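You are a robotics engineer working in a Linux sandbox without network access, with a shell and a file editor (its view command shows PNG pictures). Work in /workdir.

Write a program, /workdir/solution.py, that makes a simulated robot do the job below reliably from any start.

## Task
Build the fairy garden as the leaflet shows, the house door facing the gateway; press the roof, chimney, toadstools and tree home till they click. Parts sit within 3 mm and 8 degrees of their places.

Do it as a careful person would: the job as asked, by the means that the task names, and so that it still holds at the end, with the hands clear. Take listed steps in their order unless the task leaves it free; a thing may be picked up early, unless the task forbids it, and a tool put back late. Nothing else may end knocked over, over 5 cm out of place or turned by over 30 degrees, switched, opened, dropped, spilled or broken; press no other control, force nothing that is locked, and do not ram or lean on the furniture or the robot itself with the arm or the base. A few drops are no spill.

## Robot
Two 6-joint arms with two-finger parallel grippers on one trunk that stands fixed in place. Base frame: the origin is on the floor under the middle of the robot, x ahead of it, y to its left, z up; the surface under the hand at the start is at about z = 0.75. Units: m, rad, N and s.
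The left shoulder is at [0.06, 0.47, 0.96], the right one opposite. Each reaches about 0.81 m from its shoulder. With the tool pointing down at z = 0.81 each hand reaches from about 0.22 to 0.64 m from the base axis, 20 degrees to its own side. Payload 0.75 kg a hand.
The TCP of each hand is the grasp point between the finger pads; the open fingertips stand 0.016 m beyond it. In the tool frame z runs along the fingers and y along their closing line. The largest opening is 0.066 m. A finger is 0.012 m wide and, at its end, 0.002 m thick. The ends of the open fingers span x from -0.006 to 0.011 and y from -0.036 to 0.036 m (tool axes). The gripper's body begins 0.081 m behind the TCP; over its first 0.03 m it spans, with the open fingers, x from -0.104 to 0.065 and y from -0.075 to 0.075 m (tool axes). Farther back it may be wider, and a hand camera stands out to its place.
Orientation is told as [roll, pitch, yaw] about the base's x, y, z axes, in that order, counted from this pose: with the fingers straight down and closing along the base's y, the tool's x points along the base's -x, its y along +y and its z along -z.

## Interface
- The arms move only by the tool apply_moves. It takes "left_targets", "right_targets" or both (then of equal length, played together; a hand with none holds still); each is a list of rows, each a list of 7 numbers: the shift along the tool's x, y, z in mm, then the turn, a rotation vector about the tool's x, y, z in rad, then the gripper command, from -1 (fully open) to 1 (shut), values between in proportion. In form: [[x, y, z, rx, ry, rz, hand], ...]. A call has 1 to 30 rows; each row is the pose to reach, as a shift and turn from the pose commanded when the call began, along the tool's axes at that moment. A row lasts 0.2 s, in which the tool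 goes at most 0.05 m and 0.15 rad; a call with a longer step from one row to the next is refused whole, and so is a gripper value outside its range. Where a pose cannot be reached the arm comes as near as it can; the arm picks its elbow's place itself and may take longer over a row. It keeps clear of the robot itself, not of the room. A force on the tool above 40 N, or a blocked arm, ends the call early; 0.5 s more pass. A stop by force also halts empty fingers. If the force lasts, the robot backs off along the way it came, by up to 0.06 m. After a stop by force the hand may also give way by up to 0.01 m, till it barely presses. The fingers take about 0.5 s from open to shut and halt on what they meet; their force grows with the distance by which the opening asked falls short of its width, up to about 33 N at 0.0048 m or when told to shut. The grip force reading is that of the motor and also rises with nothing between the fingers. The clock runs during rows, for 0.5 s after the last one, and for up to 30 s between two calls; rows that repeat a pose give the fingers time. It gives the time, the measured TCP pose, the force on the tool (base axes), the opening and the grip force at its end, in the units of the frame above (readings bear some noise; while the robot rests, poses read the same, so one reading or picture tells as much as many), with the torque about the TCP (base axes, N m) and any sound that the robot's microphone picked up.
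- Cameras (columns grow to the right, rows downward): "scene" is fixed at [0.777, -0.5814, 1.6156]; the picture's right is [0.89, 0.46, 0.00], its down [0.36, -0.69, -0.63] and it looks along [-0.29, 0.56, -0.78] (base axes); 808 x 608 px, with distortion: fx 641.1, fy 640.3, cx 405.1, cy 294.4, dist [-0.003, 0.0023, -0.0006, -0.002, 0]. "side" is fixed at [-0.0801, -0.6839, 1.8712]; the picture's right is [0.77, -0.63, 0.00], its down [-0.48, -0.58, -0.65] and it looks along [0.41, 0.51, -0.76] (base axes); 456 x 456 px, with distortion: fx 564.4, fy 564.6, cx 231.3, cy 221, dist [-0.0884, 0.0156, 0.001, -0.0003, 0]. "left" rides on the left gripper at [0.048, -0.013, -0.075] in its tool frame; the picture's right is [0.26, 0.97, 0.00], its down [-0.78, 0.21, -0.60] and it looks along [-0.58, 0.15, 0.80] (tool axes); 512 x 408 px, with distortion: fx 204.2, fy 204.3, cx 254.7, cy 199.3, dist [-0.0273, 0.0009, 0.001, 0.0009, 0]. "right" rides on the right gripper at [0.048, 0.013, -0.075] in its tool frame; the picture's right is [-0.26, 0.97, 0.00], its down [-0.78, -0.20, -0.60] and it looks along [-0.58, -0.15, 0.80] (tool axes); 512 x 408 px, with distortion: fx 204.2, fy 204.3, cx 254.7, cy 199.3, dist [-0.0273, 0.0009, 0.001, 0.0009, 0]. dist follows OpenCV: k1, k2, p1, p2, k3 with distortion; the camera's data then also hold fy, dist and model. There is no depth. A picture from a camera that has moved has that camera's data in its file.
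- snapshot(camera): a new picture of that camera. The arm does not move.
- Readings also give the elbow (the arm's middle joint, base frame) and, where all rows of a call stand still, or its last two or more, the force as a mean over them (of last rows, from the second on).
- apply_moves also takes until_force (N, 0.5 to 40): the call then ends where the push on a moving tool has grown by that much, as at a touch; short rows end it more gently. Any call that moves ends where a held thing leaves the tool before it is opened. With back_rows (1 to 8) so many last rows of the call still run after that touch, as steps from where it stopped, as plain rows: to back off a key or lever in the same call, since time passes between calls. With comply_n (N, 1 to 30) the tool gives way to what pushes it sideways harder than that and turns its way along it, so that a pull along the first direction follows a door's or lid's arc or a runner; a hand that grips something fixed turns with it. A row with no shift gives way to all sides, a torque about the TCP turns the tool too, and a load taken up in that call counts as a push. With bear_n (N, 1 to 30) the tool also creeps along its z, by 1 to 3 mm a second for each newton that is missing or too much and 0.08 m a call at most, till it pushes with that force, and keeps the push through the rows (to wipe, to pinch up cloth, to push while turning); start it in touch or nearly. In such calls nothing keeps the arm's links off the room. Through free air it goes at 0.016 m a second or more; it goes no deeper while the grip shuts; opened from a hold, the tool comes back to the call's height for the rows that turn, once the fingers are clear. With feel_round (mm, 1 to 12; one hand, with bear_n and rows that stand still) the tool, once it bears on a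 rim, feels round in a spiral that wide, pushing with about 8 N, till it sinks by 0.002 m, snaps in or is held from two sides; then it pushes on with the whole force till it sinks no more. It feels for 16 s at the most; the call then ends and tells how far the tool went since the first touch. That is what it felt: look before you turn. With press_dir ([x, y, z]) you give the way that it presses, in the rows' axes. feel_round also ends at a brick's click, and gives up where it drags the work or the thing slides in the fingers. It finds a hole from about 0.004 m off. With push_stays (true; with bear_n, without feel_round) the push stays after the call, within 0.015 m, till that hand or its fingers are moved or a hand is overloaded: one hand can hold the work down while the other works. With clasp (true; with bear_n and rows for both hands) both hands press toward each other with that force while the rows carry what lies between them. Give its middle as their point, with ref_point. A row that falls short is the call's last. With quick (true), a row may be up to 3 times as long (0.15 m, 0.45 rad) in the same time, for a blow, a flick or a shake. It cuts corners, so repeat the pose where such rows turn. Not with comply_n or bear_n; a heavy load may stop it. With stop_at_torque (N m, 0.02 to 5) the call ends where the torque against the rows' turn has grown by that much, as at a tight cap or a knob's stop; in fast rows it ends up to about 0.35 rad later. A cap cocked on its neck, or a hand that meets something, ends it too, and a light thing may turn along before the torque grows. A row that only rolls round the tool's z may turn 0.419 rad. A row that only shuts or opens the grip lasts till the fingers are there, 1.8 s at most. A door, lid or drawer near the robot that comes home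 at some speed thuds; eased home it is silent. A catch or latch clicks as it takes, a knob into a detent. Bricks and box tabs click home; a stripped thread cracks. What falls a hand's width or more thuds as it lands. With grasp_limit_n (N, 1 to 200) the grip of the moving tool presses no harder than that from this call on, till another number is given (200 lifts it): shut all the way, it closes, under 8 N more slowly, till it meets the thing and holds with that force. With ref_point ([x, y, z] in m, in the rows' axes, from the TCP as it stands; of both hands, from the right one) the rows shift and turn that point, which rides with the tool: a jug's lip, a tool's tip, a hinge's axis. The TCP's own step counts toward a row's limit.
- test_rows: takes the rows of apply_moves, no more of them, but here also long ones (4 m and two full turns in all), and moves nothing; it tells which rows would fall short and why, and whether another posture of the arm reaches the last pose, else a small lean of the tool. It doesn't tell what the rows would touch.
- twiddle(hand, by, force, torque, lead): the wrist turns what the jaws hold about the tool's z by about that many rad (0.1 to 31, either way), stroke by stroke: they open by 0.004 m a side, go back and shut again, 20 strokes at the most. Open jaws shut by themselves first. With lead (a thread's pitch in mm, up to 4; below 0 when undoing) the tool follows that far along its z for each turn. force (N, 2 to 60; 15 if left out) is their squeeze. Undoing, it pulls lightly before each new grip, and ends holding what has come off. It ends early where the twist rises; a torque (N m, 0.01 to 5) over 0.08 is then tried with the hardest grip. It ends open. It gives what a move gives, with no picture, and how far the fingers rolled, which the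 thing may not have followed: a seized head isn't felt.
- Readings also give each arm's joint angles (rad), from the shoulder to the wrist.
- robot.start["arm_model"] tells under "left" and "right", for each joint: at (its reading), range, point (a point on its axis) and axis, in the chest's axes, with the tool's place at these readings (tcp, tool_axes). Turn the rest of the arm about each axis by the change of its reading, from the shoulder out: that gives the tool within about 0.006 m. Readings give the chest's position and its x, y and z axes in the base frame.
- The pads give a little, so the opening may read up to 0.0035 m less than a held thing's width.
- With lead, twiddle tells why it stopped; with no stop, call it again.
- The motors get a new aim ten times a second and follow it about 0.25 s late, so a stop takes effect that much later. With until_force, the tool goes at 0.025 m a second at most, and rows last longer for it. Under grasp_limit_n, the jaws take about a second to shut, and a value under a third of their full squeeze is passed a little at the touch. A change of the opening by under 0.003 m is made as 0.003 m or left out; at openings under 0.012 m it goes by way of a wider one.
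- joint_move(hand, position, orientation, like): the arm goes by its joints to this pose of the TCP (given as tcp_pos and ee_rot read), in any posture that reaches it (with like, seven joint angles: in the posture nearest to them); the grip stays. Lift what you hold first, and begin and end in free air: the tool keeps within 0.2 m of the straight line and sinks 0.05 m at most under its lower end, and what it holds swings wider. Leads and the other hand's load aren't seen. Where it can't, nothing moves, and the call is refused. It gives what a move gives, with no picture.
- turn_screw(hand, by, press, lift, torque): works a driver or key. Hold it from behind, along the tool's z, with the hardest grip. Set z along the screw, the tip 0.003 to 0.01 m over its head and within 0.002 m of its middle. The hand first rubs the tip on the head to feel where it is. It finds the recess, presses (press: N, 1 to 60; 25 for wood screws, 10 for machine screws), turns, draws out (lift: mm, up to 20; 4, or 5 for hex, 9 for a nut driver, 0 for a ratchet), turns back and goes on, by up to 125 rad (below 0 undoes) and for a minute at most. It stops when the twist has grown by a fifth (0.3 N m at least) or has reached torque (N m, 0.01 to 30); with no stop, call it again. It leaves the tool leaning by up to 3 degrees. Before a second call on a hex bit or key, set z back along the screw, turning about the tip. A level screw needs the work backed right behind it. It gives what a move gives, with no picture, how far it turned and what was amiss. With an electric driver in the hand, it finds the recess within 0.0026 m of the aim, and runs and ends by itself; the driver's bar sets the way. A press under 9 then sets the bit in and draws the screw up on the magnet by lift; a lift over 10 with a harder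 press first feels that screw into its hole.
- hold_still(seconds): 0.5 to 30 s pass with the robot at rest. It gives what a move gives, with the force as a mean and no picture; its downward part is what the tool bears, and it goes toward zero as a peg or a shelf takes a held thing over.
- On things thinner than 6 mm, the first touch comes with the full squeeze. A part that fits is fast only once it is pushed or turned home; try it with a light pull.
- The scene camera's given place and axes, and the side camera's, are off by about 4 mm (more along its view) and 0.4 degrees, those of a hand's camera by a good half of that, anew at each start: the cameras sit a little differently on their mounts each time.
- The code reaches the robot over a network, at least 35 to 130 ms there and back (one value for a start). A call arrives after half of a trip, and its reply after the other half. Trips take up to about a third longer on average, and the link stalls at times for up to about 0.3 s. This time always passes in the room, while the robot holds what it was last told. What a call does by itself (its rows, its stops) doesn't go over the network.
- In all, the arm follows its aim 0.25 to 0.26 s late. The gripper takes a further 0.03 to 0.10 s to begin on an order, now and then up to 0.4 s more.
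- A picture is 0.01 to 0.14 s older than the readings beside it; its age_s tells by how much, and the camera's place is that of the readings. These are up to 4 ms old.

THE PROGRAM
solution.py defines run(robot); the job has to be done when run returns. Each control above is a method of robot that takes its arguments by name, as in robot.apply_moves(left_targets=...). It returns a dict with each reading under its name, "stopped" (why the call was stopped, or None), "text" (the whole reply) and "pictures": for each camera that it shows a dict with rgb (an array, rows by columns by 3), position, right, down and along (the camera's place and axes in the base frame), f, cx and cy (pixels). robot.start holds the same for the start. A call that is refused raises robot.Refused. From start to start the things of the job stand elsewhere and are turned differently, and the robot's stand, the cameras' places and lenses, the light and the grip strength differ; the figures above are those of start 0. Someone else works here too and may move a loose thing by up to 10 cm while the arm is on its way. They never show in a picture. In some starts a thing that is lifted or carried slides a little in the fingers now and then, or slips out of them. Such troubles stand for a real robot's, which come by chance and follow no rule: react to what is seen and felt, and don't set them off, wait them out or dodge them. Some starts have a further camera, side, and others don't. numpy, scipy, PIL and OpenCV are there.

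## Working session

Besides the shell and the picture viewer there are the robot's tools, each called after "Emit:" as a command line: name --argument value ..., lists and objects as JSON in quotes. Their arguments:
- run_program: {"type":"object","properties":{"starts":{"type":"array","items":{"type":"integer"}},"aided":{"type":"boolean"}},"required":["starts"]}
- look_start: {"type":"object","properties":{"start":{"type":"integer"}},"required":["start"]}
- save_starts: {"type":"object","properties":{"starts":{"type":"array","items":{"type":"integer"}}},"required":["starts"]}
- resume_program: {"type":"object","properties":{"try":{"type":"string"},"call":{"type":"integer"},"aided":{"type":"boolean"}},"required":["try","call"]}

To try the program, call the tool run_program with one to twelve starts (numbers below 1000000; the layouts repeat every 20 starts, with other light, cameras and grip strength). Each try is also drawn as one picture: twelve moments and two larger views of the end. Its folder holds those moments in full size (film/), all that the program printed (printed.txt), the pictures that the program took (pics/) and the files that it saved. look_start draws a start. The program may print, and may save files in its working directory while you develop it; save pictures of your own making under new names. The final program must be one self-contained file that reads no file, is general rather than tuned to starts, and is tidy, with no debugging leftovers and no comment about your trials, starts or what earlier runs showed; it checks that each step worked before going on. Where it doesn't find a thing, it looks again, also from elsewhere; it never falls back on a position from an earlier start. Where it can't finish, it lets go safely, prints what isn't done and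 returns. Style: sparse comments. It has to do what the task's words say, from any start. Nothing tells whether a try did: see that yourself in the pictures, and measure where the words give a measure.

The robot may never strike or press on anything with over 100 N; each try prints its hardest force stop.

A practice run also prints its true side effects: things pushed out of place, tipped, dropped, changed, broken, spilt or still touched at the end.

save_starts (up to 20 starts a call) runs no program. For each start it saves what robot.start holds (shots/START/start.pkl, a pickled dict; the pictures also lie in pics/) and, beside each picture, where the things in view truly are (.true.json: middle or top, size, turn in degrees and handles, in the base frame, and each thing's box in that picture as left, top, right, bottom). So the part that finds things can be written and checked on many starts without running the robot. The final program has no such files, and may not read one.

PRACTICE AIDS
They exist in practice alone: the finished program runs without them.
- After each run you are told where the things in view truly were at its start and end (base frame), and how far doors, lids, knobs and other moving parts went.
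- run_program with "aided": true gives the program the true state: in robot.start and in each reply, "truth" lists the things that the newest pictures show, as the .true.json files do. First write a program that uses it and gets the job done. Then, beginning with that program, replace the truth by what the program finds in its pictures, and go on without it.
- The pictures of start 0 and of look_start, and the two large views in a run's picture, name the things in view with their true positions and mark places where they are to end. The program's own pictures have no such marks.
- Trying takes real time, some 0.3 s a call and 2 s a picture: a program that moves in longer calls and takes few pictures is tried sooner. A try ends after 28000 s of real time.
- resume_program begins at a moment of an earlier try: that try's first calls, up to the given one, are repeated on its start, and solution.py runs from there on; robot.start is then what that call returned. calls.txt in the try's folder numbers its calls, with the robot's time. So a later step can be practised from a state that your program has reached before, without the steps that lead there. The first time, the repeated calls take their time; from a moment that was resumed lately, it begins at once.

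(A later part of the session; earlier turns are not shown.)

Emit:
run_program --starts '[109,110,111,112,113,114,115,116,117,118,119,120]' --aided true

```text
start 109: the program ran to its end; ended at 2104 s after 1272 calls; force stops 0; side effects: none; picture: runs/034_start109/film.png
truly, at the start (base frame, m): garden saucer middle [0.555, 0.026, 0.767], turned -90.0 degrees; pot house middle [0.475, -0.407, 0.777], turned 87.0 degrees; round stepping stone middle [0.267, -0.169, 0.758], turned -149.0 degrees; square stepping stone middle [0.562, -0.258, 0.758], turned -145.0 degrees; three-sided stepping stone middle [0.345, -0.067, 0.758], turned 52.0 degrees; little flower pot middle [0.509, -0.313, 0.769], turned 21.0 degrees; fence panel middle [0.439, 0.357, 0.78], turned -93.0 degrees; fence panel middle [0.484, 0.354, 0.78], turned -93.0 degrees; fence panel middle [0.529, 0.352, 0.78], turned -93.0 degrees; garden gateway middle [0.574, 0.35, 0.798], turned -93.0 degrees; house roof middle [0.658, -0.161, 0.772], turned 85.0 degrees; chimney middle [0.365, 0.284, 0.756], turned -109.0 degrees; tall stalk middle [0.45, 0.412, 0.757], turned 77.0 degrees; red toadstool cap middle [0.477, -0.145, 0.76], turned -120.0 degrees; short stalk middle [0.607, 0.205, 0.757], turned 140.0 degrees; orange toadstool cap middle [0.383, 0.054, 0.759], turned -55.0 degrees
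truly, at the end (base frame, m): garden saucer middle [0.356, 0.007, 0.767], turned -89.0 degrees; pot house middle [0.413, 0.033, 0.798], turned -85.0 degrees; round stepping stone middle [0.357, 0.032, 0.779], turned 125.0 degrees; square stepping stone middle [0.322, 0.027, 0.779], turned -89.0 degrees; three-sided stepping stone middle [0.287, 0.01, 0.779], turned 31.0 degrees; little flower pot middle [0.329, -0.039, 0.79], turned -67.0 degrees; fence panel middle [0.28, -0.07, 0.798], turned -48.0 degrees; fence panel middle [0.483, 0.354, 0.78], turned -93.0 degrees; fence panel middle [0.528, 0.352, 0.78], turned -93.0 degrees; garden gateway middle [0.573, 0.35, 0.798], turned -93.0 degrees; house roof middle [0.413, 0.033, 0.837], turned -173.0 degrees; chimney middle [0.413, 0.033, 0.861], turned 25.0 degrees; tall stalk middle [0.427, -0.034, 0.799], turned 167.0 degrees; red toadstool cap middle [0.427, -0.034, 0.83], turned -134.0 degrees; short stalk middle [0.389, -0.075, 0.79], turned -179.0 degrees; orange toadstool cap middle [0.389, -0.075, 0.811], turned -168.0 degrees
 + "_targets": targets.tolist()}, **options)
  File "/workdir/dev/job.py", line 46, in call
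    if name!='snapshot' and s.last.get('clock',0)>G.get('cap',2100): raise TimeoutError('cap')
                                                                     ^^^^^^^^^^^^^^^^^^^^^^^^^
TimeoutError: cap

start 110: the program ran to its end; ended at 1898 s after 1243 calls; force stops 0; side effects: none; picture: runs/034_start110/film.png
truly, at the start (base frame, m): garden saucer middle [0.564, 0.023, 0.767], turned -93.0 degrees; pot house middle [0.635, -0.303, 0.777], turned 112.0 degrees; round stepping stone middle [0.288, -0.291, 0.758], turned -33.0 degrees; square stepping stone middle [0.291, -0.103, 0.758], turned -109.0 degrees; three-sided stepping stone middle [0.292, -0.036, 0.758], turned -74.0 degrees; little flower pot middle [0.435, -0.152, 0.769], turned 19.0 degrees; fence panel middle [0.45, 0.34, 0.78], turned -90.0 degrees; fence panel middle [0.495, 0.34, 0.78], turned -90.0 degrees; fence panel middle [0.54, 0.34, 0.78], turned -90.0 degrees; garden gateway middle [0.585, 0.34, 0.798], turned -90.0 degrees; house roof middle [0.554, -0.211, 0.768], turned -95.0 degrees; chimney middle [0.578, 0.445, 0.756], turned 171.0 degrees; tall stalk middle [0.345, 0.046, 0.757], turned 38.0 degrees; red toadstool cap middle [0.379, -0.241, 0.76], turned -179.0 degrees; short stalk middle [0.391, 0.354, 0.757], turned 27.0 degrees; orange toadstool cap middle [0.371, -0.05, 0.759], turned -6.0 degrees
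truly, at the end (base frame, m): garden saucer middle [0.356, 0.042, 0.767], turned -91.0 degrees; pot house middle [0.415, 0.065, 0.798], turned -86.0 degrees; round stepping stone middle [0.358, 0.066, 0.779], turned -163.0 degrees; square stepping stone middle [0.322, 0.064, 0.779], turned -1.0 degrees; three-sided stepping stone middle [0.294, 0.043, 0.779], turned -92.0 degrees; little flower pot middle [0.328, -0.003, 0.79], turned -70.0 degrees; fence panel middle [0.279, -0.024, 0.79], turned -49.0 degrees; fence panel middle [0.331, -0.056, 0.79], turned 165.0 degrees; fence panel middle [0.291, 0.118, 0.79], turned -139.0 degrees; garden gateway middle [0.259, 0.042, 0.808], turned -92.0 degrees; house roof middle [0.415, 0.065, 0.837], turned -123.0 degrees; chimney middle [0.415, 0.065, 0.861], turned -161.0 degrees; tall stalk middle [0.425, -0.002, 0.799], turned 102.0 degrees; red toadstool cap middle [0.425, -0.002, 0.83], turned -76.0 degrees; short stalk middle [0.386, -0.041, 0.79], turned -163.0 degrees; orange toadstool cap middle [0.386, -0.041, 0.811], turned -89.0 degrees

start 111: the program ran to its end; ended at 143 s after 78 calls; force stops 0; side effects: none; picture: runs/034_start111/film.png
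truly, at the start (base frame, m): garden saucer middle [0.578, 0.073, 0.767], turned -91.0 degrees; pot house middle [0.711, -0.194, 0.777], turned -171.0 degrees; round stepping stone middle [0.476, -0.379, 0.758], turned 25.0 degrees; square stepping stone middle [0.537, -0.259, 0.758], turned -145.0 degrees; three-sided stepping stone middle [0.36, -0.175, 0.758], turned -69.0 degrees; little flower pot middle [0.426, -0.102, 0.769], turned 86.0 degrees; fence panel middle [0.498, 0.42, 0.78], turned -94.0 degrees; fence panel middle [0.543, 0.417, 0.78], turned -94.0 degrees; fence panel middle [0.588, 0.414, 0.78], turned -94.0 degrees; garden gateway middle [0.633, 0.411, 0.798], turned -94.0 degrees; house roof middle [0.692, -0.305, 0.768], turned -45.0 degrees; chimney middle [0.509, 0.232, 0.756], turned -109.0 degrees; tall stalk middle [0.396, 0.317, 0.757], turned -31.0 degrees; red toadstool cap middle [0.485, -0.116, 0.76], turned -176.0 degrees; short stalk middle [0.398, 0.164, 0.757], turned 32.0 degrees; orange toadstool cap middle [0.59, -0.14, 0.759], turned -34.0 degrees
truly, at the end (base frame, m): garden saucer middle [0.578, 0.073, 0.767], turned -91.0 degrees; pot house middle [0.711, -0.194, 0.777], turned -171.0 degrees; round stepping stone middle [0.476, -0.379, 0.758], turned 25.0 degrees; square stepping stone middle [0.537, -0.259, 0.758], turned -145.0 degrees; three-sided stepping stone middle [0.36, -0.175, 0.758], turned -69.0 degrees; little flower pot middle [0.426, -0.102, 0.769], turned 86.0 degrees; fence panel middle [0.498, 0.42, 0.78], turned -94.0 degrees; fence panel middle [0.543, 0.417, 0.78], turned -94.0 degrees; fence panel middle [0.588, 0.414, 0.78], turned -94.0 degrees; garden gateway middle [0.633, 0.411,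 0.798], turned -94.0 degrees; house roof middle [0.692, -0.305, 0.768], turned -45.0 degrees; chimney middle [0.509, 0.232, 0.756], turned -109.0 degrees; tall stalk middle [0.396, 0.317, 0.757], turned -31.0 degrees; red toadstool cap middle [0.485, -0.116, 0.76], turned -176.0 degrees; short stalk middle [0.379, 0.394, 0.757], turned 24.0 degrees; orange toadstool cap middle [0.59, -0.14, 0.759], turned -34.0 degrees

start 112: the program ran to its end; ended at 2102 s after 1346 calls; force stops 0; side effects: none; picture: runs/034_start112/film.png
truly, at the start (base frame, m): garden saucer middle [0.55, 0.023, 0.767], turned -88.0 degrees; pot house middle [0.501, -0.2, 0.777], turned -68.0 degrees; round stepping stone middle [0.579, -0.191, 0.758], turned 133.0 degrees; square stepping stone middle [0.362, 0.133, 0.758], turned -141.0 degrees; three-sided stepping stone middle [0.356, -0.226, 0.758], turned 153.0 degrees; little flower pot middle [0.473, -0.399, 0.769], turned 37.0 degrees; fence panel middle [0.424, 0.387, 0.78], turned -100.0 degrees; fence panel middle [0.468, 0.38, 0.78], turned -100.0 degrees; fence panel middle [0.512, 0.372, 0.78], turned -100.0 degrees; garden gateway middle [0.557, 0.364, 0.798], turned -100.0 degrees; house roof middle [0.639, -0.287, 0.768], turned -109.0 degrees; chimney middle [0.379, 0.188, 0.756], turned 180.0 degrees; tall stalk middle [0.623, 0.425, 0.757], turned 109.0 degrees; red toadstool cap middle [0.319, -0.006, 0.76], turned 135.0 degrees; short stalk middle [0.559, 0.208, 0.757], turned -97.0 degrees; orange toadstool cap middle [0.518, -0.317, 0.759], turned -130.0 degrees
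truly, at the end (base frame, m): garden saucer middle [0.35, 0.023, 0.767], turned -85.0 degrees; pot house middle [0.406, 0.053, 0.798], turned -86.0 degrees; round stepping stone middle [0.35, 0.048, 0.779], turned -177.0 degrees; square stepping stone middle [0.315, 0.042, 0.779], turned 94.0 degrees; three-sided stepping stone middle [0.283, 0.013, 0.779], turned 155.0 degrees; little flower pot middle [0.327, -0.025, 0.79], turned 72.0 degrees; fence panel middle [0.281, -0.05, 0.79], turned -44.0 degrees; fence panel middle [0.335, -0.077, 0.79], turned -8.0 degrees; fence panel middle [0.277, 0.093, 0.79], turned -134.0 degrees; garden gateway middle [0.253, 0.014, 0.808], turned -85.0 degrees; house roof middle [0.406, 0.053, 0.837], turned -51.0 degrees; chimney middle [0.406, 0.053, 0.861], turned -167.0 degrees; tall stalk middle [0.424, -0.013, 0.799], turned 80.0 degrees; red toadstool cap middle [0.424, -0.013, 0.83], turned 49.0 degrees; short stalk middle [0.389, -0.056, 0.79], turned -84.0 degrees; orange toadstool cap middle [0.389, -0.056, 0.811], turned -170.0 degrees
 + "_targets": targets.tolist()}, **options)
  File "/workdir/dev/job.py", line 46, in call
    if name!='snapshot' and s.last.get('clock',0)>G.get('cap',2100): raise TimeoutError('cap')
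                                                                     ^^^^^^^^^^^^^^^^^^^^^^^^^
TimeoutError: cap

start 113: the program ran to its end; ended at 1344 s after 968 calls; force stops 0; side effects: none; picture: runs/034_start113/film.png
truly, at the start (base frame, m): garden saucer middle [0.553, 0.147, 0.767], turned -91.0 degrees; pot house middle [0.314, 0.059, 0.777], turned -17.0 degrees; round stepping stone middle [0.678, -0.274, 0.758], turned 84.0 degrees; square stepping stone middle [0.505, -0.017, 0.758], turned -14.0 degrees; three-sided stepping stone middle [0.393, 0.044, 0.758], turned -87.0 degrees; little flower pot middle [0.429, -0.057, 0.769], turned -151.0 degrees; fence panel middle [0.466, 0.422, 0.78], turned -89.0 degrees; fence panel middle [0.511, 0.422, 0.78], turned -89.0 degrees; fence panel middle [0.556, 0.423, 0.78], turned -89.0 degrees; garden gateway middle [0.601, 0.424, 0.798], turned -89.0 degrees; house roof middle [0.628, -0.189, 0.768], turned 62.0 degrees; chimney middle [0.372, 0.241, 0.756], turned 103.0 degrees; tall stalk middle [0.358, 0.284, 0.757], turned -105.0 degrees; red toadstool cap middle [0.446, -0.199, 0.76], turned 81.0 degrees; short stalk middle [0.394, 0.484, 0.757], turned -123.0 degrees; orange toadstool cap middle [0.289, -0.093, 0.759], turned 96.0 degrees
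truly, at the end (base frame, m): garden saucer middle [0.338, 0.009, 0.767], turned -96.0 degrees; pot house middle [0.399, 0.028, 0.798], turned -90.0 degrees; round stepping stone middle [0.342, 0.033, 0.779], turned 80.0 degrees; square stepping stone middle [0.307, 0.034, 0.779], turned -95.0 degrees; three-sided stepping stone middle [0.276, 0.015, 0.779], turned -96.0 degrees; little flower pot middle [0.306, -0.033, 0.79], turned 126.0 degrees; fence panel middle [0.257, -0.051, 0.79], turned -54.0 degrees; fence panel middle [0.306, -0.087, 0.79], turned -19.0 degrees; fence panel middle [0.278, 0.09, 0.79], turned -143.0 degrees; garden gateway middle [0.242, 0.017, 0.808], turned -96.0 degrees; house roof middle [0.399, 0.028, 0.837], turned 96.0 degrees; chimney middle [0.399, 0.028, 0.861], turned -168.0 degrees; tall stalk middle [0.404, -0.04, 0.799], turned -171.0 degrees; red toadstool cap middle [0.404, -0.04, 0.83], turned 91.0 degrees; short stalk middle [0.362, -0.076, 0.79], turned -170.0 degrees; orange toadstool cap middle [0.362, -0.076, 0.811], turned 32.0 degrees

start 114: the program ran to its end; ended at 1747 s after 1116 calls; force stops 0; side effects: none; picture: runs/034_start114/film.png
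truly, at the start (base frame, m): garden saucer middle [0.545, 0.04, 0.767], turned -90.0 degrees; pot house middle [0.355, -0.259, 0.777], turned -101.0 degrees; round stepping stone middle [0.388, -0.007, 0.758], turned 14.0 degrees; square stepping stone middle [0.348, -0.051, 0.758], turned -168.0 degrees; three-sided stepping stone middle [0.312, -0.137, 0.758], turned 86.0 degrees; little flower pot middle [0.626, -0.265, 0.769], turned 13.0 degrees; fence panel middle [0.45, 0.34, 0.78], turned -90.0 degrees; fence panel middle [0.495, 0.34, 0.78], turned -90.0 degrees; fence panel middle [0.54, 0.34, 0.78], turned -90.0 degrees; garden gateway middle [0.585, 0.34, 0.798], turned -90.0 degrees; house roof middle [0.718, -0.214, 0.768], turned 29.0 degrees; chimney middle [0.392, 0.229, 0.756], turned 98.0 degrees; tall stalk middle [0.493, 0.2, 0.757], turned 25.0 degrees; red toadstool cap middle [0.53, -0.435, 0.76], turned 86.0 degrees; short stalk middle [0.469, 0.417, 0.757], turned 108.0 degrees; orange toadstool cap middle [0.57, -0.156, 0.759], turned 95.0 degrees
truly, at the end (base frame, m): garden saucer middle [0.355, 0.014, 0.767], turned -92.0 degrees; pot house middle [0.413, 0.036, 0.798], turned -87.0 degrees; round stepping stone middle [0.357, 0.038, 0.779], turned -18.0 degrees; square stepping stone middle [0.322, 0.037, 0.779], turned 178.0 degrees; three-sided stepping stone middle [0.287, 0.019, 0.779], turned 28.0 degrees; little flower pot middle [0.326, -0.032, 0.79], turned 10.0 degrees; fence panel middle [0.278, -0.052, 0.79], turned -49.0 degrees; fence panel middle [0.329, -0.084, 0.79], turned -15.0 degrees; fence panel middle [0.289, 0.091, 0.79], turned -139.0 degrees; garden gateway middle [0.258, 0.014, 0.808], turned 89.0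 degrees; house roof middle [0.413, 0.036, 0.837], turned 31.0 degrees; chimney middle [0.413, 0.036, 0.861], turned 62.0 degrees; tall stalk middle [0.424, -0.03, 0.799], turned -1.0 degrees; red toadstool cap middle [0.424, -0.03, 0.83], turned -82.0 degrees; short stalk middle [0.385, -0.069, 0.79], turned 2.0 degrees; orange toadstool cap middle [0.385, -0.069, 0.811], turned 62.0 degrees

start 115: the program ran to its end; ended at 1738 s after 1102 calls; force stops 0; side effects: none; picture: runs/034_start115/film.png
truly, at the start (base frame, m): garden saucer middle [0.545, 0.04, 0.767], turned -90.0 degrees; pot house middle [0.735, -0.254, 0.777], turned 81.0 degrees; round stepping stone middle [0.485, -0.361, 0.758], turned -107.0 degrees; square stepping stone middle [0.317, -0.206, 0.758], turned 37.0 degrees; three-sided stepping stone middle [0.554, -0.148, 0.758], turned -75.0 degrees; little flower pot middle [0.395, -0.206, 0.769], turned -145.0 degrees; fence panel middle [0.45, 0.34, 0.78], turned -90.0 degrees; fence panel middle [0.495, 0.34, 0.78], turned -90.0 degrees; fence panel middle [0.54, 0.34, 0.78], turned -90.0 degrees; garden gateway middle [0.585, 0.34, 0.798], turned -90.0 degrees; house roof middle [0.286, -0.068, 0.768], turned -65.0 degrees; chimney middle [0.696, 0.266, 0.756], turned -34.0 degrees; tall stalk middle [0.493, 0.19, 0.757], turned -161.0 degrees; red toadstool cap middle [0.593, -0.322, 0.76], turned -75.0 degrees; short stalk middle [0.46, 0.405, 0.757], turned 150.0 degrees; orange toadstool cap middle [0.518, -0.279, 0.759], turned 58.0 degrees
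truly, at the end (base frame, m): garden saucer middle [0.35, 0.008, 0.767], turned -88.0 degrees; pot house middle [0.408, 0.036, 0.798], turned -82.0 degrees; round stepping stone middle [0.351, 0.033, 0.779], turned -30.0 degrees; square stepping stone middle [0.316, 0.028, 0.779], turned -88.0 degrees; three-sided stepping stone middle [0.289, 0.006, 0.779], turned -87.0 degrees; little flower pot middle [0.326, -0.038, 0.79], turned 172.0 degrees; fence panel middle [0.278, -0.063, 0.79], turned -45.0 degrees; fence panel middle [0.332, -0.092, 0.79], turned -11.0 degrees; fence panel middle [0.28, 0.08, 0.79], turned -136.0 degrees; garden gateway middle [0.253, 0.002, 0.808], turned -88.0 degrees; house roof middle [0.408, 0.036, 0.837], turned -113.0 degrees; chimney middle [0.408, 0.036, 0.861], turned -143.0 degrees; tall stalk middle [0.422, -0.031, 0.799], turned 78.0 degrees; red toadstool cap middle [0.422, -0.031, 0.83], turned 47.0 degrees; short stalk middle [0.386, -0.073, 0.79], turned 154.0 degrees; orange toadstool cap middle [0.386, -0.073, 0.811], turned 134.0 degrees

start 116: the program ran to its end; ended at 2104 s after 1249 calls; force stops 0; side effects: none; picture: runs/034_start116/film.png
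truly, at the start (base frame, m): garden saucer middle [0.594, 0.067, 0.767], turned -88.0 degrees; pot house middle [0.33, -0.045, 0.777], turned 112.0 degrees; round stepping stone middle [0.632, -0.156, 0.758], turned -131.0 degrees; square stepping stone middle [0.465, -0.118, 0.758], turned -6.0 degrees; three-sided stepping stone middle [0.627, -0.219, 0.758], turned -166.0 degrees; little flower pot middle [0.762, -0.222, 0.769], turned 93.0 degrees; fence panel middle [0.379, 0.401, 0.78], turned -109.0 degrees; fence panel middle [0.422, 0.386, 0.78], turned -109.0 degrees; fence panel middle [0.464, 0.372, 0.78], turned -109.0 degrees; garden gateway middle [0.507, 0.357, 0.798], turned -109.0 degrees; house roof middle [0.54, -0.121, 0.768], turned -112.0 degrees; chimney middle [0.414, 0.015, 0.756], turned 114.0 degrees; tall stalk middle [0.407, 0.058, 0.757], turned 131.0 degrees; red toadstool cap middle [0.401, -0.295, 0.76], turned 62.0 degrees; short stalk middle [0.412, 0.183, 0.757], turned 34.0 degrees; orange toadstool cap middle [0.653, -0.304, 0.759], turned 178.0 degrees
truly, at the end (base frame, m): garden saucer middle [0.357, 0.03, 0.767], turned -90.0 degrees; pot house middle [0.415, 0.055, 0.798], turned -85.0 degrees; round stepping stone middle [0.359, 0.055, 0.779], turned -145.0 degrees; square stepping stone middle [0.323, 0.052, 0.779], turned -180.0 degrees; three-sided stepping stone middle [0.289, 0.027, 0.779], turned 150.0 degrees; little flower pot middle [0.33, -0.014, 0.79], turned 48.0 degrees; fence panel middle [0.281, -0.037, 0.79], turned 132.0 degrees; fence panel middle [0.334, -0.068, 0.79], turned 167.0 degrees; fence panel middle [0.29, 0.105, 0.79], turned -138.0 degrees; garden gateway middle [0.26, 0.028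, 0.808], turned -90.0 degrees; house roof middle [0.415, 0.055, 0.837], turned -62.0 degrees; chimney middle [0.415, 0.055, 0.861], turned 93.0 degrees; tall stalk middle [0.2, 0.087, 0.758], turned -151.0 degrees; red toadstool cap middle [0.401, -0.295, 0.76], turned 62.0 degrees; short stalk middle [0.389, -0.052, 0.79], turned -169.0 degrees; orange toadstool cap middle [0.389, -0.052, 0.811], turned -91.0 degrees
 + "_targets": targets.tolist()}, **options)
  File "/workdir/dev/job.py", line 46, in call
    if name!='snapshot' and s.last.get('clock',0)>G.get('cap',2100): raise TimeoutError('cap')
                                                                     ^^^^^^^^^^^^^^^^^^^^^^^^^
TimeoutError: cap

start 117: the program ran to its end; ended at 1694 s after 1161 calls; force stops 0; side effects: none; picture: runs/034_start117/film.png
truly, at the start (base frame, m): garden saucer middle [0.514, 0.035, 0.767], turned 179.0 degrees; pot house middle [0.568, -0.349, 0.777], turned 99.0 degrees; round stepping stone middle [0.556, -0.165, 0.758], turned -118.0 degrees; square stepping stone middle [0.461, -0.23, 0.758], turned 153.0 degrees; three-sided stepping stone middle [0.3, -0.007, 0.758], turned 101.0 degrees; little flower pot middle [0.4, -0.341, 0.769], turned 139.0 degrees; fence panel middle [0.45, 0.34, 0.78], turned -90.0 degrees; fence panel middle [0.495, 0.34, 0.78], turned -90.0 degrees; fence panel middle [0.54, 0.34, 0.78], turned -90.0 degrees; garden gateway middle [0.585, 0.34, 0.798], turned -90.0 degrees; house roof middle [0.713, -0.328, 0.768], turned -76.0 degrees; chimney middle [0.672, 0.272, 0.756], turned 81.0 degrees; tall stalk middle [0.476, 0.396, 0.757], turned -171.0 degrees; red toadstool cap middle [0.287, -0.088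, 0.76], turned -118.0 degrees; short stalk middle [0.604, 0.205, 0.757], turned 78.0 degrees; orange toadstool cap middle [0.396, -0.17, 0.759], turned -89.0 degrees
truly, at the end (base frame, m): garden saucer middle [0.362, 0.014, 0.767], turned -177.0 degrees; pot house middle [0.39, -0.044, 0.798], turned -175.0 degrees; round stepping stone middle [0.387, 0.012, 0.779], turned -114.0 degrees; square stepping stone middle [0.382, 0.049, 0.779], turned -87.0 degrees; three-sided stepping stone middle [0.362, 0.081, 0.779], turned -57.0 degrees; little flower pot middle [0.316, 0.038, 0.79], turned 112.0 degrees; fence panel middle [0.291, 0.085, 0.79], turned -135.0 degrees; fence panel middle [0.262, 0.031, 0.79], turned -100.0 degrees; fence panel middle [0.434, 0.085, 0.79], turned 135.0 degrees; garden gateway middle [0.355, 0.111, 0.808], turned -177.0 degrees; house roof middle [0.39, -0.044, 0.837], turned -100.0 degrees; chimney middle [0.39, -0.044, 0.861], turned 67.0 degrees; tall stalk middle [0.323, -0.058, 0.799], turned -161.0 degrees; red toadstool cap middle [0.323, -0.058, 0.83], turned 21.0 degrees; short stalk middle [0.281, -0.022, 0.79], turned 47.0 degrees; orange toadstool cap middle [0.281, -0.022, 0.811], turned -117.0 degrees

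start 118: the program ran to its end; ended at 1510 s after 1022 calls; force stops 0; side effects: none; picture: runs/034_start118/film.png
truly, at the start (base frame, m): garden saucer middle [0.537, 0.062, 0.767], turned -90.0 degrees; pot house middle [0.553, -0.261, 0.777], turned 55.0 degrees; round stepping stone middle [0.309, -0.311, 0.758], turned 6.0 degrees; square stepping stone middle [0.317, 0.031, 0.758], turned -111.0 degrees; three-sided stepping stone middle [0.356, -0.075, 0.758], turned -82.0 degrees; little flower pot middle [0.556, -0.387, 0.769], turned -36.0 degrees; fence panel middle [0.437, 0.422, 0.78], turned -113.0 degrees; fence panel middle [0.478, 0.404, 0.78], turned -113.0 degrees; fence panel middle [0.52, 0.386, 0.78], turned -113.0 degrees; garden gateway middle [0.561, 0.369, 0.798], turned -113.0 degrees; house roof middle [0.667, -0.154, 0.77], turned -93.0 degrees; chimney middle [0.632, 0.322, 0.756], turned -95.0 degrees; tall stalk middle [0.374, 0.175, 0.757], turned -111.0 degrees; red toadstool cap middle [0.408, -0.148, 0.76], turned -18.0 degrees; short stalk middle [0.703, 0.272, 0.757], turned -70.0 degrees; orange toadstool cap middle [0.525, -0.121, 0.759], turned 134.0 degrees
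truly, at the end (base frame, m): garden saucer middle [0.356, 0.014, 0.767], turned -89.0 degrees; pot house middle [0.413, 0.04, 0.798], turned -86.0 degrees; round stepping stone middle [0.357, 0.039, 0.779], turned 159.0 degrees; square stepping stone middle [0.321, 0.035, 0.779], turned -88.0 degrees; three-sided stepping stone middle [0.294, 0.012, 0.779], turned -89.0 degrees; little flower pot middle [0.329, -0.032, 0.79], turned -124.0 degrees; fence panel middle [0.282, -0.056, 0.79], turned 133.0 degrees; fence panel middle [0.335, -0.085, 0.79], turned 168.0 degrees; fence panel middle [0.286, 0.087, 0.79], turned 43.0 degrees; garden gateway middle [0.259, 0.01, 0.808], turned -89.0 degrees; house roof middle [0.413, 0.04, 0.837], turned 14.0 degrees; chimney middle [0.413, 0.04, 0.861], turned -73.0 degrees; tall stalk middle [0.427, -0.026, 0.799], turned -134.0 degrees; red toadstool cap middle [0.427, -0.026, 0.83], turned -47.0 degrees; short stalk middle [0.39, -0.067, 0.79], turned -151.0 degrees; orange toadstool cap middle [0.39, -0.067, 0.811], turned -148.0 degrees

start 119: the program ran to its end; ended at 1527 s after 1072 calls; force stops 0; side effects: none; picture: runs/034_start119/film.png
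truly, at the start (base frame, m): garden saucer middle [0.545, 0.09, 0.767], turned -90.0 degrees; pot house middle [0.287, -0.289, 0.777], turned -25.0 degrees; round stepping stone middle [0.639, -0.179, 0.758], turned 17.0 degrees; square stepping stone middle [0.576, -0.174, 0.758], turned 131.0 degrees; three-sided stepping stone middle [0.393, -0.086, 0.758], turned 45.0 degrees; little flower pot middle [0.563, -0.228, 0.769], turned 116.0 degrees; fence panel middle [0.43, 0.434, 0.78], turned -88.0 degrees; fence panel middle [0.475, 0.436, 0.78], turned -88.0 degrees; fence panel middle [0.52, 0.437, 0.78], turned -88.0 degrees; garden gateway middle [0.565, 0.439, 0.798], turned -88.0 degrees; house roof middle [0.46, -0.15, 0.768], turned -8.0 degrees; chimney middle [0.704, 0.176, 0.756], turned -13.0 degrees; tall stalk middle [0.364, 0.109, 0.757], turned 148.0 degrees; red toadstool cap middle [0.287, 0.002, 0.76], turned -11.0 degrees; short stalk middle [0.375, 0.018, 0.757], turned -47.0 degrees; orange toadstool cap middle [0.464, -0.077, 0.759], turned -147.0 degrees
truly, at the end (base frame, m): garden saucer middle [0.356, 0.015, 0.767], turned -92.0 degrees; pot house middle [0.414, 0.038, 0.798], turned -87.0 degrees; round stepping stone middle [0.36, 0.04, 0.779], turned -1.0 degrees; square stepping stone middle [0.322, 0.037, 0.779], turned 89.0 degrees; three-sided stepping stone middle [0.288, 0.019, 0.779], turned 28.0 degrees; little flower pot middle [0.328, -0.03, 0.79], turned 130.0 degrees; fence panel middle [0.279, -0.051, 0.79], turned -49.0 degrees; fence panel middle [0.331, -0.083, 0.79], turned -15.0 degrees; fence panel middle [0.291, 0.092, 0.79], turned -139.0 degrees; garden gateway middle [0.259, 0.016, 0.808], turned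 -92.0 degrees; house roof middle [0.414, 0.038, 0.837], turned 57.0 degrees; chimney middle [0.414, 0.038, 0.861], turned 138.0 degrees; tall stalk middle [0.425, -0.03, 0.799], turned 179.0 degrees; red toadstool cap middle [0.425, -0.03, 0.83], turned 94.0 degrees; short stalk middle [0.386, -0.068, 0.79], turned 127.0 degrees; orange toadstool cap middle [0.386, -0.068, 0.811], turned -88.0 degrees

start 120: the program ran to its end; ended at 2104 s after 1269 calls; force stops 0; side effects: none; picture: runs/034_start120/film.png
truly, at the start (base frame, m): garden saucer middle [0.539, 0.013, 0.767], turned -94.0 degrees; pot house middle [0.506, -0.404, 0.777], turned -88.0 degrees; round stepping stone middle [0.436, -0.342, 0.758], turned 97.0 degrees; square stepping stone middle [0.556, -0.168, 0.758], turned -123.0 degrees; three-sided stepping stone middle [0.507, -0.161, 0.758], turned 79.0 degrees; little flower pot middle [0.708, -0.285, 0.769], turned 154.0 degrees; fence panel middle [0.422, 0.335, 0.78], turned -93.0 degrees; fence panel middle [0.467, 0.333, 0.78], turned -93.0 degrees; fence panel middle [0.512, 0.331, 0.78], turned -93.0 degrees; garden gateway middle [0.557, 0.329, 0.798], turned -93.0 degrees; house roof middle [0.426, -0.239, 0.768], turned 21.0 degrees; chimney middle [0.354, 0.378, 0.756], turned 162.0 degrees; tall stalk middle [0.626, 0.196, 0.757], turned 53.0 degrees; red toadstool cap middle [0.358, -0.066, 0.76], turned -125.0 degrees; short stalk middle [0.628, 0.397, 0.757], turned -4.0 degrees; orange toadstool cap middle [0.268, -0.263, 0.759], turned -140.0 degrees
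truly, at the end (base frame, m): garden saucer middle [0.353, 0.011, 0.767], turned -97.0 degrees; pot house middle [0.413, 0.028, 0.798], turned -90.0 degrees; round stepping stone middle [0.358, 0.035, 0.779], turned 147.0 degrees; square stepping stone middle [0.322, 0.037, 0.779], turned -98.0 degrees; three-sided stepping stone middle [0.287, 0.023, 0.779], turned 23.0 degrees; little flower pot middle [0.321, -0.031, 0.79], turned 146.0 degrees; fence panel middle [0.5, 0.056, 0.753], turned 128.0 degrees; fence panel middle [0.317, -0.083, 0.79], turned -21.0 degrees; fence panel middle [0.295, 0.095, 0.79], turned -145.0 degrees; garden gateway middle [0.256, 0.022, 0.808], turned -98.0 degrees; house roof middle [0.413, 0.028, 0.837], turned 105.0 degrees; chimney middle [0.413, 0.028, 0.861], turned -144.0 degrees; tall stalk middle [0.417, -0.04, 0.799], turned 174.0 degrees; red toadstool cap middle [0.417, -0.04, 0.83], turned -149.0 degrees; short stalk middle [0.374, -0.074, 0.79], turned -171.0 degrees; orange toadstool cap middle [0.374, -0.074, 0.811], turned -163.0 degrees
 + "_targets": targets.tolist()}, **options)
  File "/workdir/dev/job.py", line 46, in call
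    if name!='snapshot' and s.last.get('clock',0)>G.get('cap',2100): raise TimeoutError('cap')
                                                                     ^^^^^^^^^^^^^^^^^^^^^^^^^
TimeoutError: cap
```

```bash
cd /workdir; python dev/sm.py 034 | sed 's/stopped in row [0-9]* (\(left\|right\) hand): //g' | cut -c1-560
```

```text
034_start109 begin 0 pp <92 saucer isn't where it was>, round a, house  DROP@309, tall stalk  DROP@478pp, short stalk 2 p, orange cap 2, tree  <816 tree isn't between fingers>p, fence 1 0  DROP@903 <988 arm was b> <1064 arm was b> <1140 arm was b>, fence 2 0  <1216 arm was b> CRASH TimeoutError: cap | BAD fence 1 [ 8. -2.] dz 8 tilt 0 yaw 41; fence 2 [-23. -55.] dz 8 tilt 0 yaw 41; fence 3 [151. -10.] dz 8 tilt 0 yaw 41; gateway [-341.  320.] dz -10 tilt 0 yaw -4 | undone ['fence 1', 'fence 2', 'fence 3', 'gateway'] | clock 2103.70 cpu 236 MB 431
034_start110 begin 0 p DROP@83p, tri 3, chimney  DROP@401 DROP@434, tall stalk  <519 tall stalk has turned in fingers> DROP@528 DROP@561, orange cap  DROP@713 DROP@746H, tree 2 p, fence 2  DROP@998pppp <1118 fence 2 can't be brought home>,   | OK | clock 1898.00 cpu 244 MB 322
034_start111 begin 0 p <64 out of reach> <69 out of reach> <71 out of reach> <73 out of reach> <75 out of reach> | BAD round stone [479. -96.] dz -21 tilt 0 yaw 116; square stone [355.  -1.] dz -21 tilt 0 yaw -54; three-sided stone [ 252. -148.] dz -21 tilt 0 yaw 22; house [290.  80.] dz -21 tilt 0 yaw -80; roof [401.  63.] dz -69 tilt 0 yaw 46; chimney [-133. -130.] dz -105 tilt 84 yaw -18; tall stalk [-283. -256.] dz -42 tilt 90 yaw 60; short stalk [-399. -237.] dz -33 tilt 90 yaw 115; red cap [ 149. -160.] dz -70 tilt 0 yaw -85; orange cap [131. -16.]
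034_start112 begin 0 rpp, round a, square a, house 5, roof 6 aaaaaaaa <523 roof doesn't go in>a <544 held thi> <562 roof has turned in fingers>p!!, chimney  DROP@659, tall stalk p, short stalk p, tree p, fence 1  DROP@1062, fence 2 2,   doubted ['house'], house 0  <1276 house doesn't sit right> <1296 house doesn't sit right> <1317 house doesn't sit right> <1338 house doesn't sit right>,   CRASH TimeoutError: cap | BAD house [-0.  0.] dz 0 tilt 0 yaw -1 | undone ['house'] | clock 2101.40 cpu 260 MB 322
034_start113 begin 0 p DROP@82ppp, house 2, roof 3, chimney 2, short stalk p, orange cap 2, tree p,   | OK | clock 1343.80 cpu 149 MB 322
034_start114 begin 0 pp, house 2, chimney p, tall stalk p DROP@458, short stalk p DROP@569p, red cap 2, gateway  DROP@959H <1001 out of reach>prpH,   | BAD gateway [1. 0.] dz 0 tilt 0 yaw -179 | clock 1747.10 cpu 265 MB 507
034_start115 begin 0 pp, house 2 p DROP@291, roof  DROP@393!!, chimney pp, tall stalk 2  DROP@588, short stalk p, red cap 2, tree  DROP@880, fence 2 2,   | OK | clock 1738.10 cpu 352 MB 324
034_start116 begin 0 pp DROP@132p, square 2, house  DROP@359, chimney 0  DROP@479 DROP@511 <559 chimney isn't between fingers> <574 chimney has moved>, tall stalk 0 r <590 tall stalk can't be gripped>r <599 tall stalk can't be gripped>r <608 tall stalk can't be gripped>r <617 tall stalk can't be gripped>, short stalk p, fence 3 2  DROP@908rrH, , chimney 3 r <1103 chimney can't be gripped> <1116 chimney isn't where it was>p, tall stalk 0 r <1241 tall stalk can't be gripped>r <1248 tall stalk can't be gripped> CRASH TimeoutError: cap | BAD tall stalk [ -99
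034_start117 begin 0 pp, round a, chimney 5  DROP@352p, tall stalk 8 paaaaaa <682 tall stalk doesn't go in>p, short stalk 2 r <753 out of reach>p,   | OK | clock 1693.80 cpu 167 MB 382
034_start118 begin 0 ppp <134 a move fell short>, square a, tri  DROP@309, chimney 3 pa, short stalk p, red cap 2, tree p,   | OK | clock 1510.30 cpu 193 MB 324
034_start119 begin 0 ppppp, house 2, roof !!, chimney p, short stalk 4 aaa, tree 3 p, fence 2 3,   | OK | clock 1526.50 cpu 177 MB 323
034_start120 begin 0  DROP@55, round  DROP@118 DROP@151, house p, roof  DROP@388, tall stalk 2 p, short stalk 3 p, tree  <808 held thi>, fence 1 0  DROP@880 DROP@926 <957 fence 1 isn't between fingers>rr <1009 fence 1 isn't between fingers>, fence 2 2, , fence 1 0  <1160 fence 1 isn't between fingers> <1184 fence 1 isn't between fingers> <1208 fence 1 isn't between fingers> <1232 fence 1 isn't between fingers>, , fence 1 0  <1260 fence 1 isn't between fingers> CRASH TimeoutError: cap | BAD fence 1 [30. 51.] dz 0 tilt 0 yaw 76 | undone ['fence 1'] | clock
```

```bash
cd /workdir; ls; ls src dev; wc -l src/*; python dev/sm.py 034; df -h . | tail -1
```

```text
dev
final.py
lib0.py
pics
runs
shots
solution.py
src
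start0
v
dev:
V.pkl
__pycache__
acc.py
an.py
assemble.py
at.py
avg.npy
cal0.py
cal1.py
cal2.pkl
cal2.py
cal3.py
cam.py
cover.py
det.py
detshow.py
dims.pkl
drops.py
dyn0.py
dyn1.py
ed.py
ex.py
ex2.py
exp1.py
exp2.py
exp3.py
fr.py
full.py
fv.py
house.pkl
hull.npy
hull.py
job.py
kin.py
lf.py
mode.txt
mv.py
ok.py
parts0.py
parts1.py
rec.py
refine.py
replay.py
rp.py
sau0.py
sau1.py
saucer.pkl
sm.py
spot.py
src.py
stiff.py
sv.py
t.py
t1.py
t10.py
t2.py
t3.py
t4.py
t5.py
t6.py
t7.py
t8.py
t9.py
x_close.py

src:
a_base.py
b_shape.py
c_view.py
d_kit.py
e_arm.py
f_room.py
g_find.py
h_job.py
i_scout.py
j_build.py
   139 src/a_base.py
   107 src/b_shape.py
   201 src/c_view.py
   233 src/d_kit.py
   219 src/e_arm.py
   214 src/f_room.py
   233 src/g_find.py
   158 src/h_job.py
   371 src/i_scout.py
   525 src/j_build.py
  2400 total
034_start109 begin 0 pp <92 saucer isn't where it was>, round a, house  DROP@309, tall stalk  DROP@478pp, short stalk 2 p, orange cap 2, tree  <816 tree isn't between fingers>p, fence 1 0  DROP@903 <988 stopped in row 3 (left hand): arm was b> <1064 stopped in row 3 (left hand): arm was b> <1140 stopped in row 3 (left hand): arm was b>, fence 2 0  <1216 stopped in row 3 (left hand): arm was b> CRASH TimeoutError: cap | BAD fence 1 [ 8. -2.] dz 8 tilt 0 yaw 41; fence 2 [-23. -55.] dz 8 tilt 0 yaw 41; fence 3 [151. -10.] dz 8 tilt 0 yaw 41; gateway [-341.  320.] dz -10 tilt 0 yaw -4 | undone ['fence 1', 'fence 2', 'fence 3', 'gateway'] | clock 2103.70 cpu 236 MB 431
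034_start110 begin 0 p DROP@83p, tri 3, chimney  DROP@401 DROP@434, tall stalk  <519 tall stalk has turned in fingers> DROP@528 DROP@561, orange cap  DROP@713 DROP@746H, tree 2 p, fence 2  DROP@998pppp <1118 fence 2 can't be brought home>,   | OK | clock 1898.00 cpu 244 MB 322
034_start111 begin 0 p <64 out of reach> <69 out of reach> <71 out of reach> <73 out of reach> <75 out of reach> | BAD round stone [479. -96.] dz -21 tilt 0 yaw 116; square stone [355.  -1.] dz -21 tilt 0 yaw -54; three-sided stone [ 252. -148.] dz -21 tilt 0 yaw 22; house [290.  80.] dz -21 tilt 0 yaw -80; roof [401.  63.] dz -69 tilt 0 yaw 46; chimney [-133. -130.] dz -105 tilt 84 yaw -18; tall stalk [-283. -256.] dz -42 tilt 90 yaw 60; short stalk [-399. -237.] dz -33 tilt 90 yaw 115; red cap [ 149. -160.] dz -70 tilt 0 yaw -85; orange cap [131. -16.] dz -52 tilt 0 yaw 57; flower pot [ 133. -122.] dz -21 tilt 0 yaw 177; fence 1 [-411.   34.] dz -10 tilt 0 yaw -3; fence 2 [-440.   27.] dz -10 tilt 0 yaw -3; fence 3 [-268.   27.] dz -10 tilt 0 yaw -3; gateway [-341.  146.] dz -10 tilt 0 yaw -3 | undone ['round stone', 'square stone', 'three-sided stone', 'house', 'roof', 'chimney', 'tall stalk', 'short stalk', 'red cap', 'orange cap', 'flower pot', 'tree', 'fence 1', 'fence 2', 'fence 3', 'gateway'] | clock 142.50 cpu 38 MB 322
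034_start112 begin 0 rpp, round a, square a, house 5, roof 6 aaaaaaaa <523 roof doesn't go in>a <544 stopped in row 3 (right hand): held thi> <562 roof has turned in fingers>p!!, chimney  DROP@659, tall stalk p, short stalk p, tree p, fence 1  DROP@1062, fence 2 2,   doubted ['house'], house 0  <1276 house doesn't sit right> <1296 house doesn't sit right> <1317 house doesn't sit right> <1338 house doesn't sit right>,   CRASH TimeoutError: cap | BAD house [-0.  0.] dz 0 tilt 0 yaw -1 | undone ['house'] | clock 2101.40 cpu 260 MB 322
034_start113 begin 0 p DROP@82ppp, house 2, roof 3, chimney 2, short stalk p, orange cap 2, tree p,   | OK | clock 1343.80 cpu 149 MB 322
034_start114 begin 0 pp, house 2, chimney p, tall stalk p DROP@458, short stalk p DROP@569p, red cap 2, gateway  DROP@959H <1001 out of reach>prpH,   | BAD gateway [1. 0.] dz 0 tilt 0 yaw -179 | clock 1747.10 cpu 265 MB 507
034_start115 begin 0 pp, house 2 p DROP@291, roof  DROP@393!!, chimney pp, tall stalk 2  DROP@588, short stalk p, red cap 2, tree  DROP@880, fence 2 2,   | OK | clock 1738.10 cpu 352 MB 324
034_start116 begin 0 pp DROP@132p, square 2, house  DROP@359, chimney 0  DROP@479 DROP@511 <559 chimney isn't between fingers> <574 chimney has moved>, tall stalk 0 r <590 tall stalk can't be gripped>r <599 tall stalk can't be gripped>r <608 tall stalk can't be gripped>r <617 tall stalk can't be gripped>, short stalk p, fence 3 2  DROP@908rrH, , chimney 3 r <1103 chimney can't be gripped> <1116 chimney isn't where it was>p, tall stalk 0 r <1241 tall stalk can't be gripped>r <1248 tall stalk can't be gripped> CRASH TimeoutError: cap | BAD tall stalk [ -99. -227.] dz -41 tilt 90 yaw -61; red cap [283. -26.] dz -70 tilt 0 yaw 152 | undone ['tall stalk', 'red cap'] | clock 2101.20 cpu 438 MB 442
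034_start117 begin 0 pp, round a, chimney 5  DROP@352p, tall stalk 8 paaaaaa <682 tall stalk doesn't go in>p, short stalk 2 r <753 out of reach>p,   | OK | clock 1693.80 cpu 167 MB 382
034_start118 begin 0 ppp <134 a move fell short>, square a, tri  DROP@309, chimney 3 pa, short stalk p, red cap 2, tree p,   | OK | clock 1510.30 cpu 193 MB 324
034_start119 begin 0 ppppp, house 2, roof !!, chimney p, short stalk 4 aaa, tree 3 p, fence 2 3,   | OK | clock 1526.50 cpu 177 MB 323
034_start120 begin 0  DROP@55, round  DROP@118 DROP@151, house p, roof  DROP@388, tall stalk 2 p, short stalk 3 p, tree  <808 stopped in row 10 (left hand): held thi>, fence 1 0  DROP@880 DROP@926 <957 fence 1 isn't between fingers>rr <1009 fence 1 isn't between fingers>, fence 2 2, , fence 1 0  <1160 fence 1 isn't between fingers> <1184 fence 1 isn't between fingers> <1208 fence 1 isn't between fingers> <1232 fence 1 isn't between fingers>, , fence 1 0  <1260 fence 1 isn't between fingers> CRASH TimeoutError: cap | BAD fence 1 [30. 51.] dz 0 tilt 0 yaw 76 | undone ['fence 1'] | clock 2104.30 cpu 348 MB 427
/dev/vda        252G   47G   35G  57% /
```

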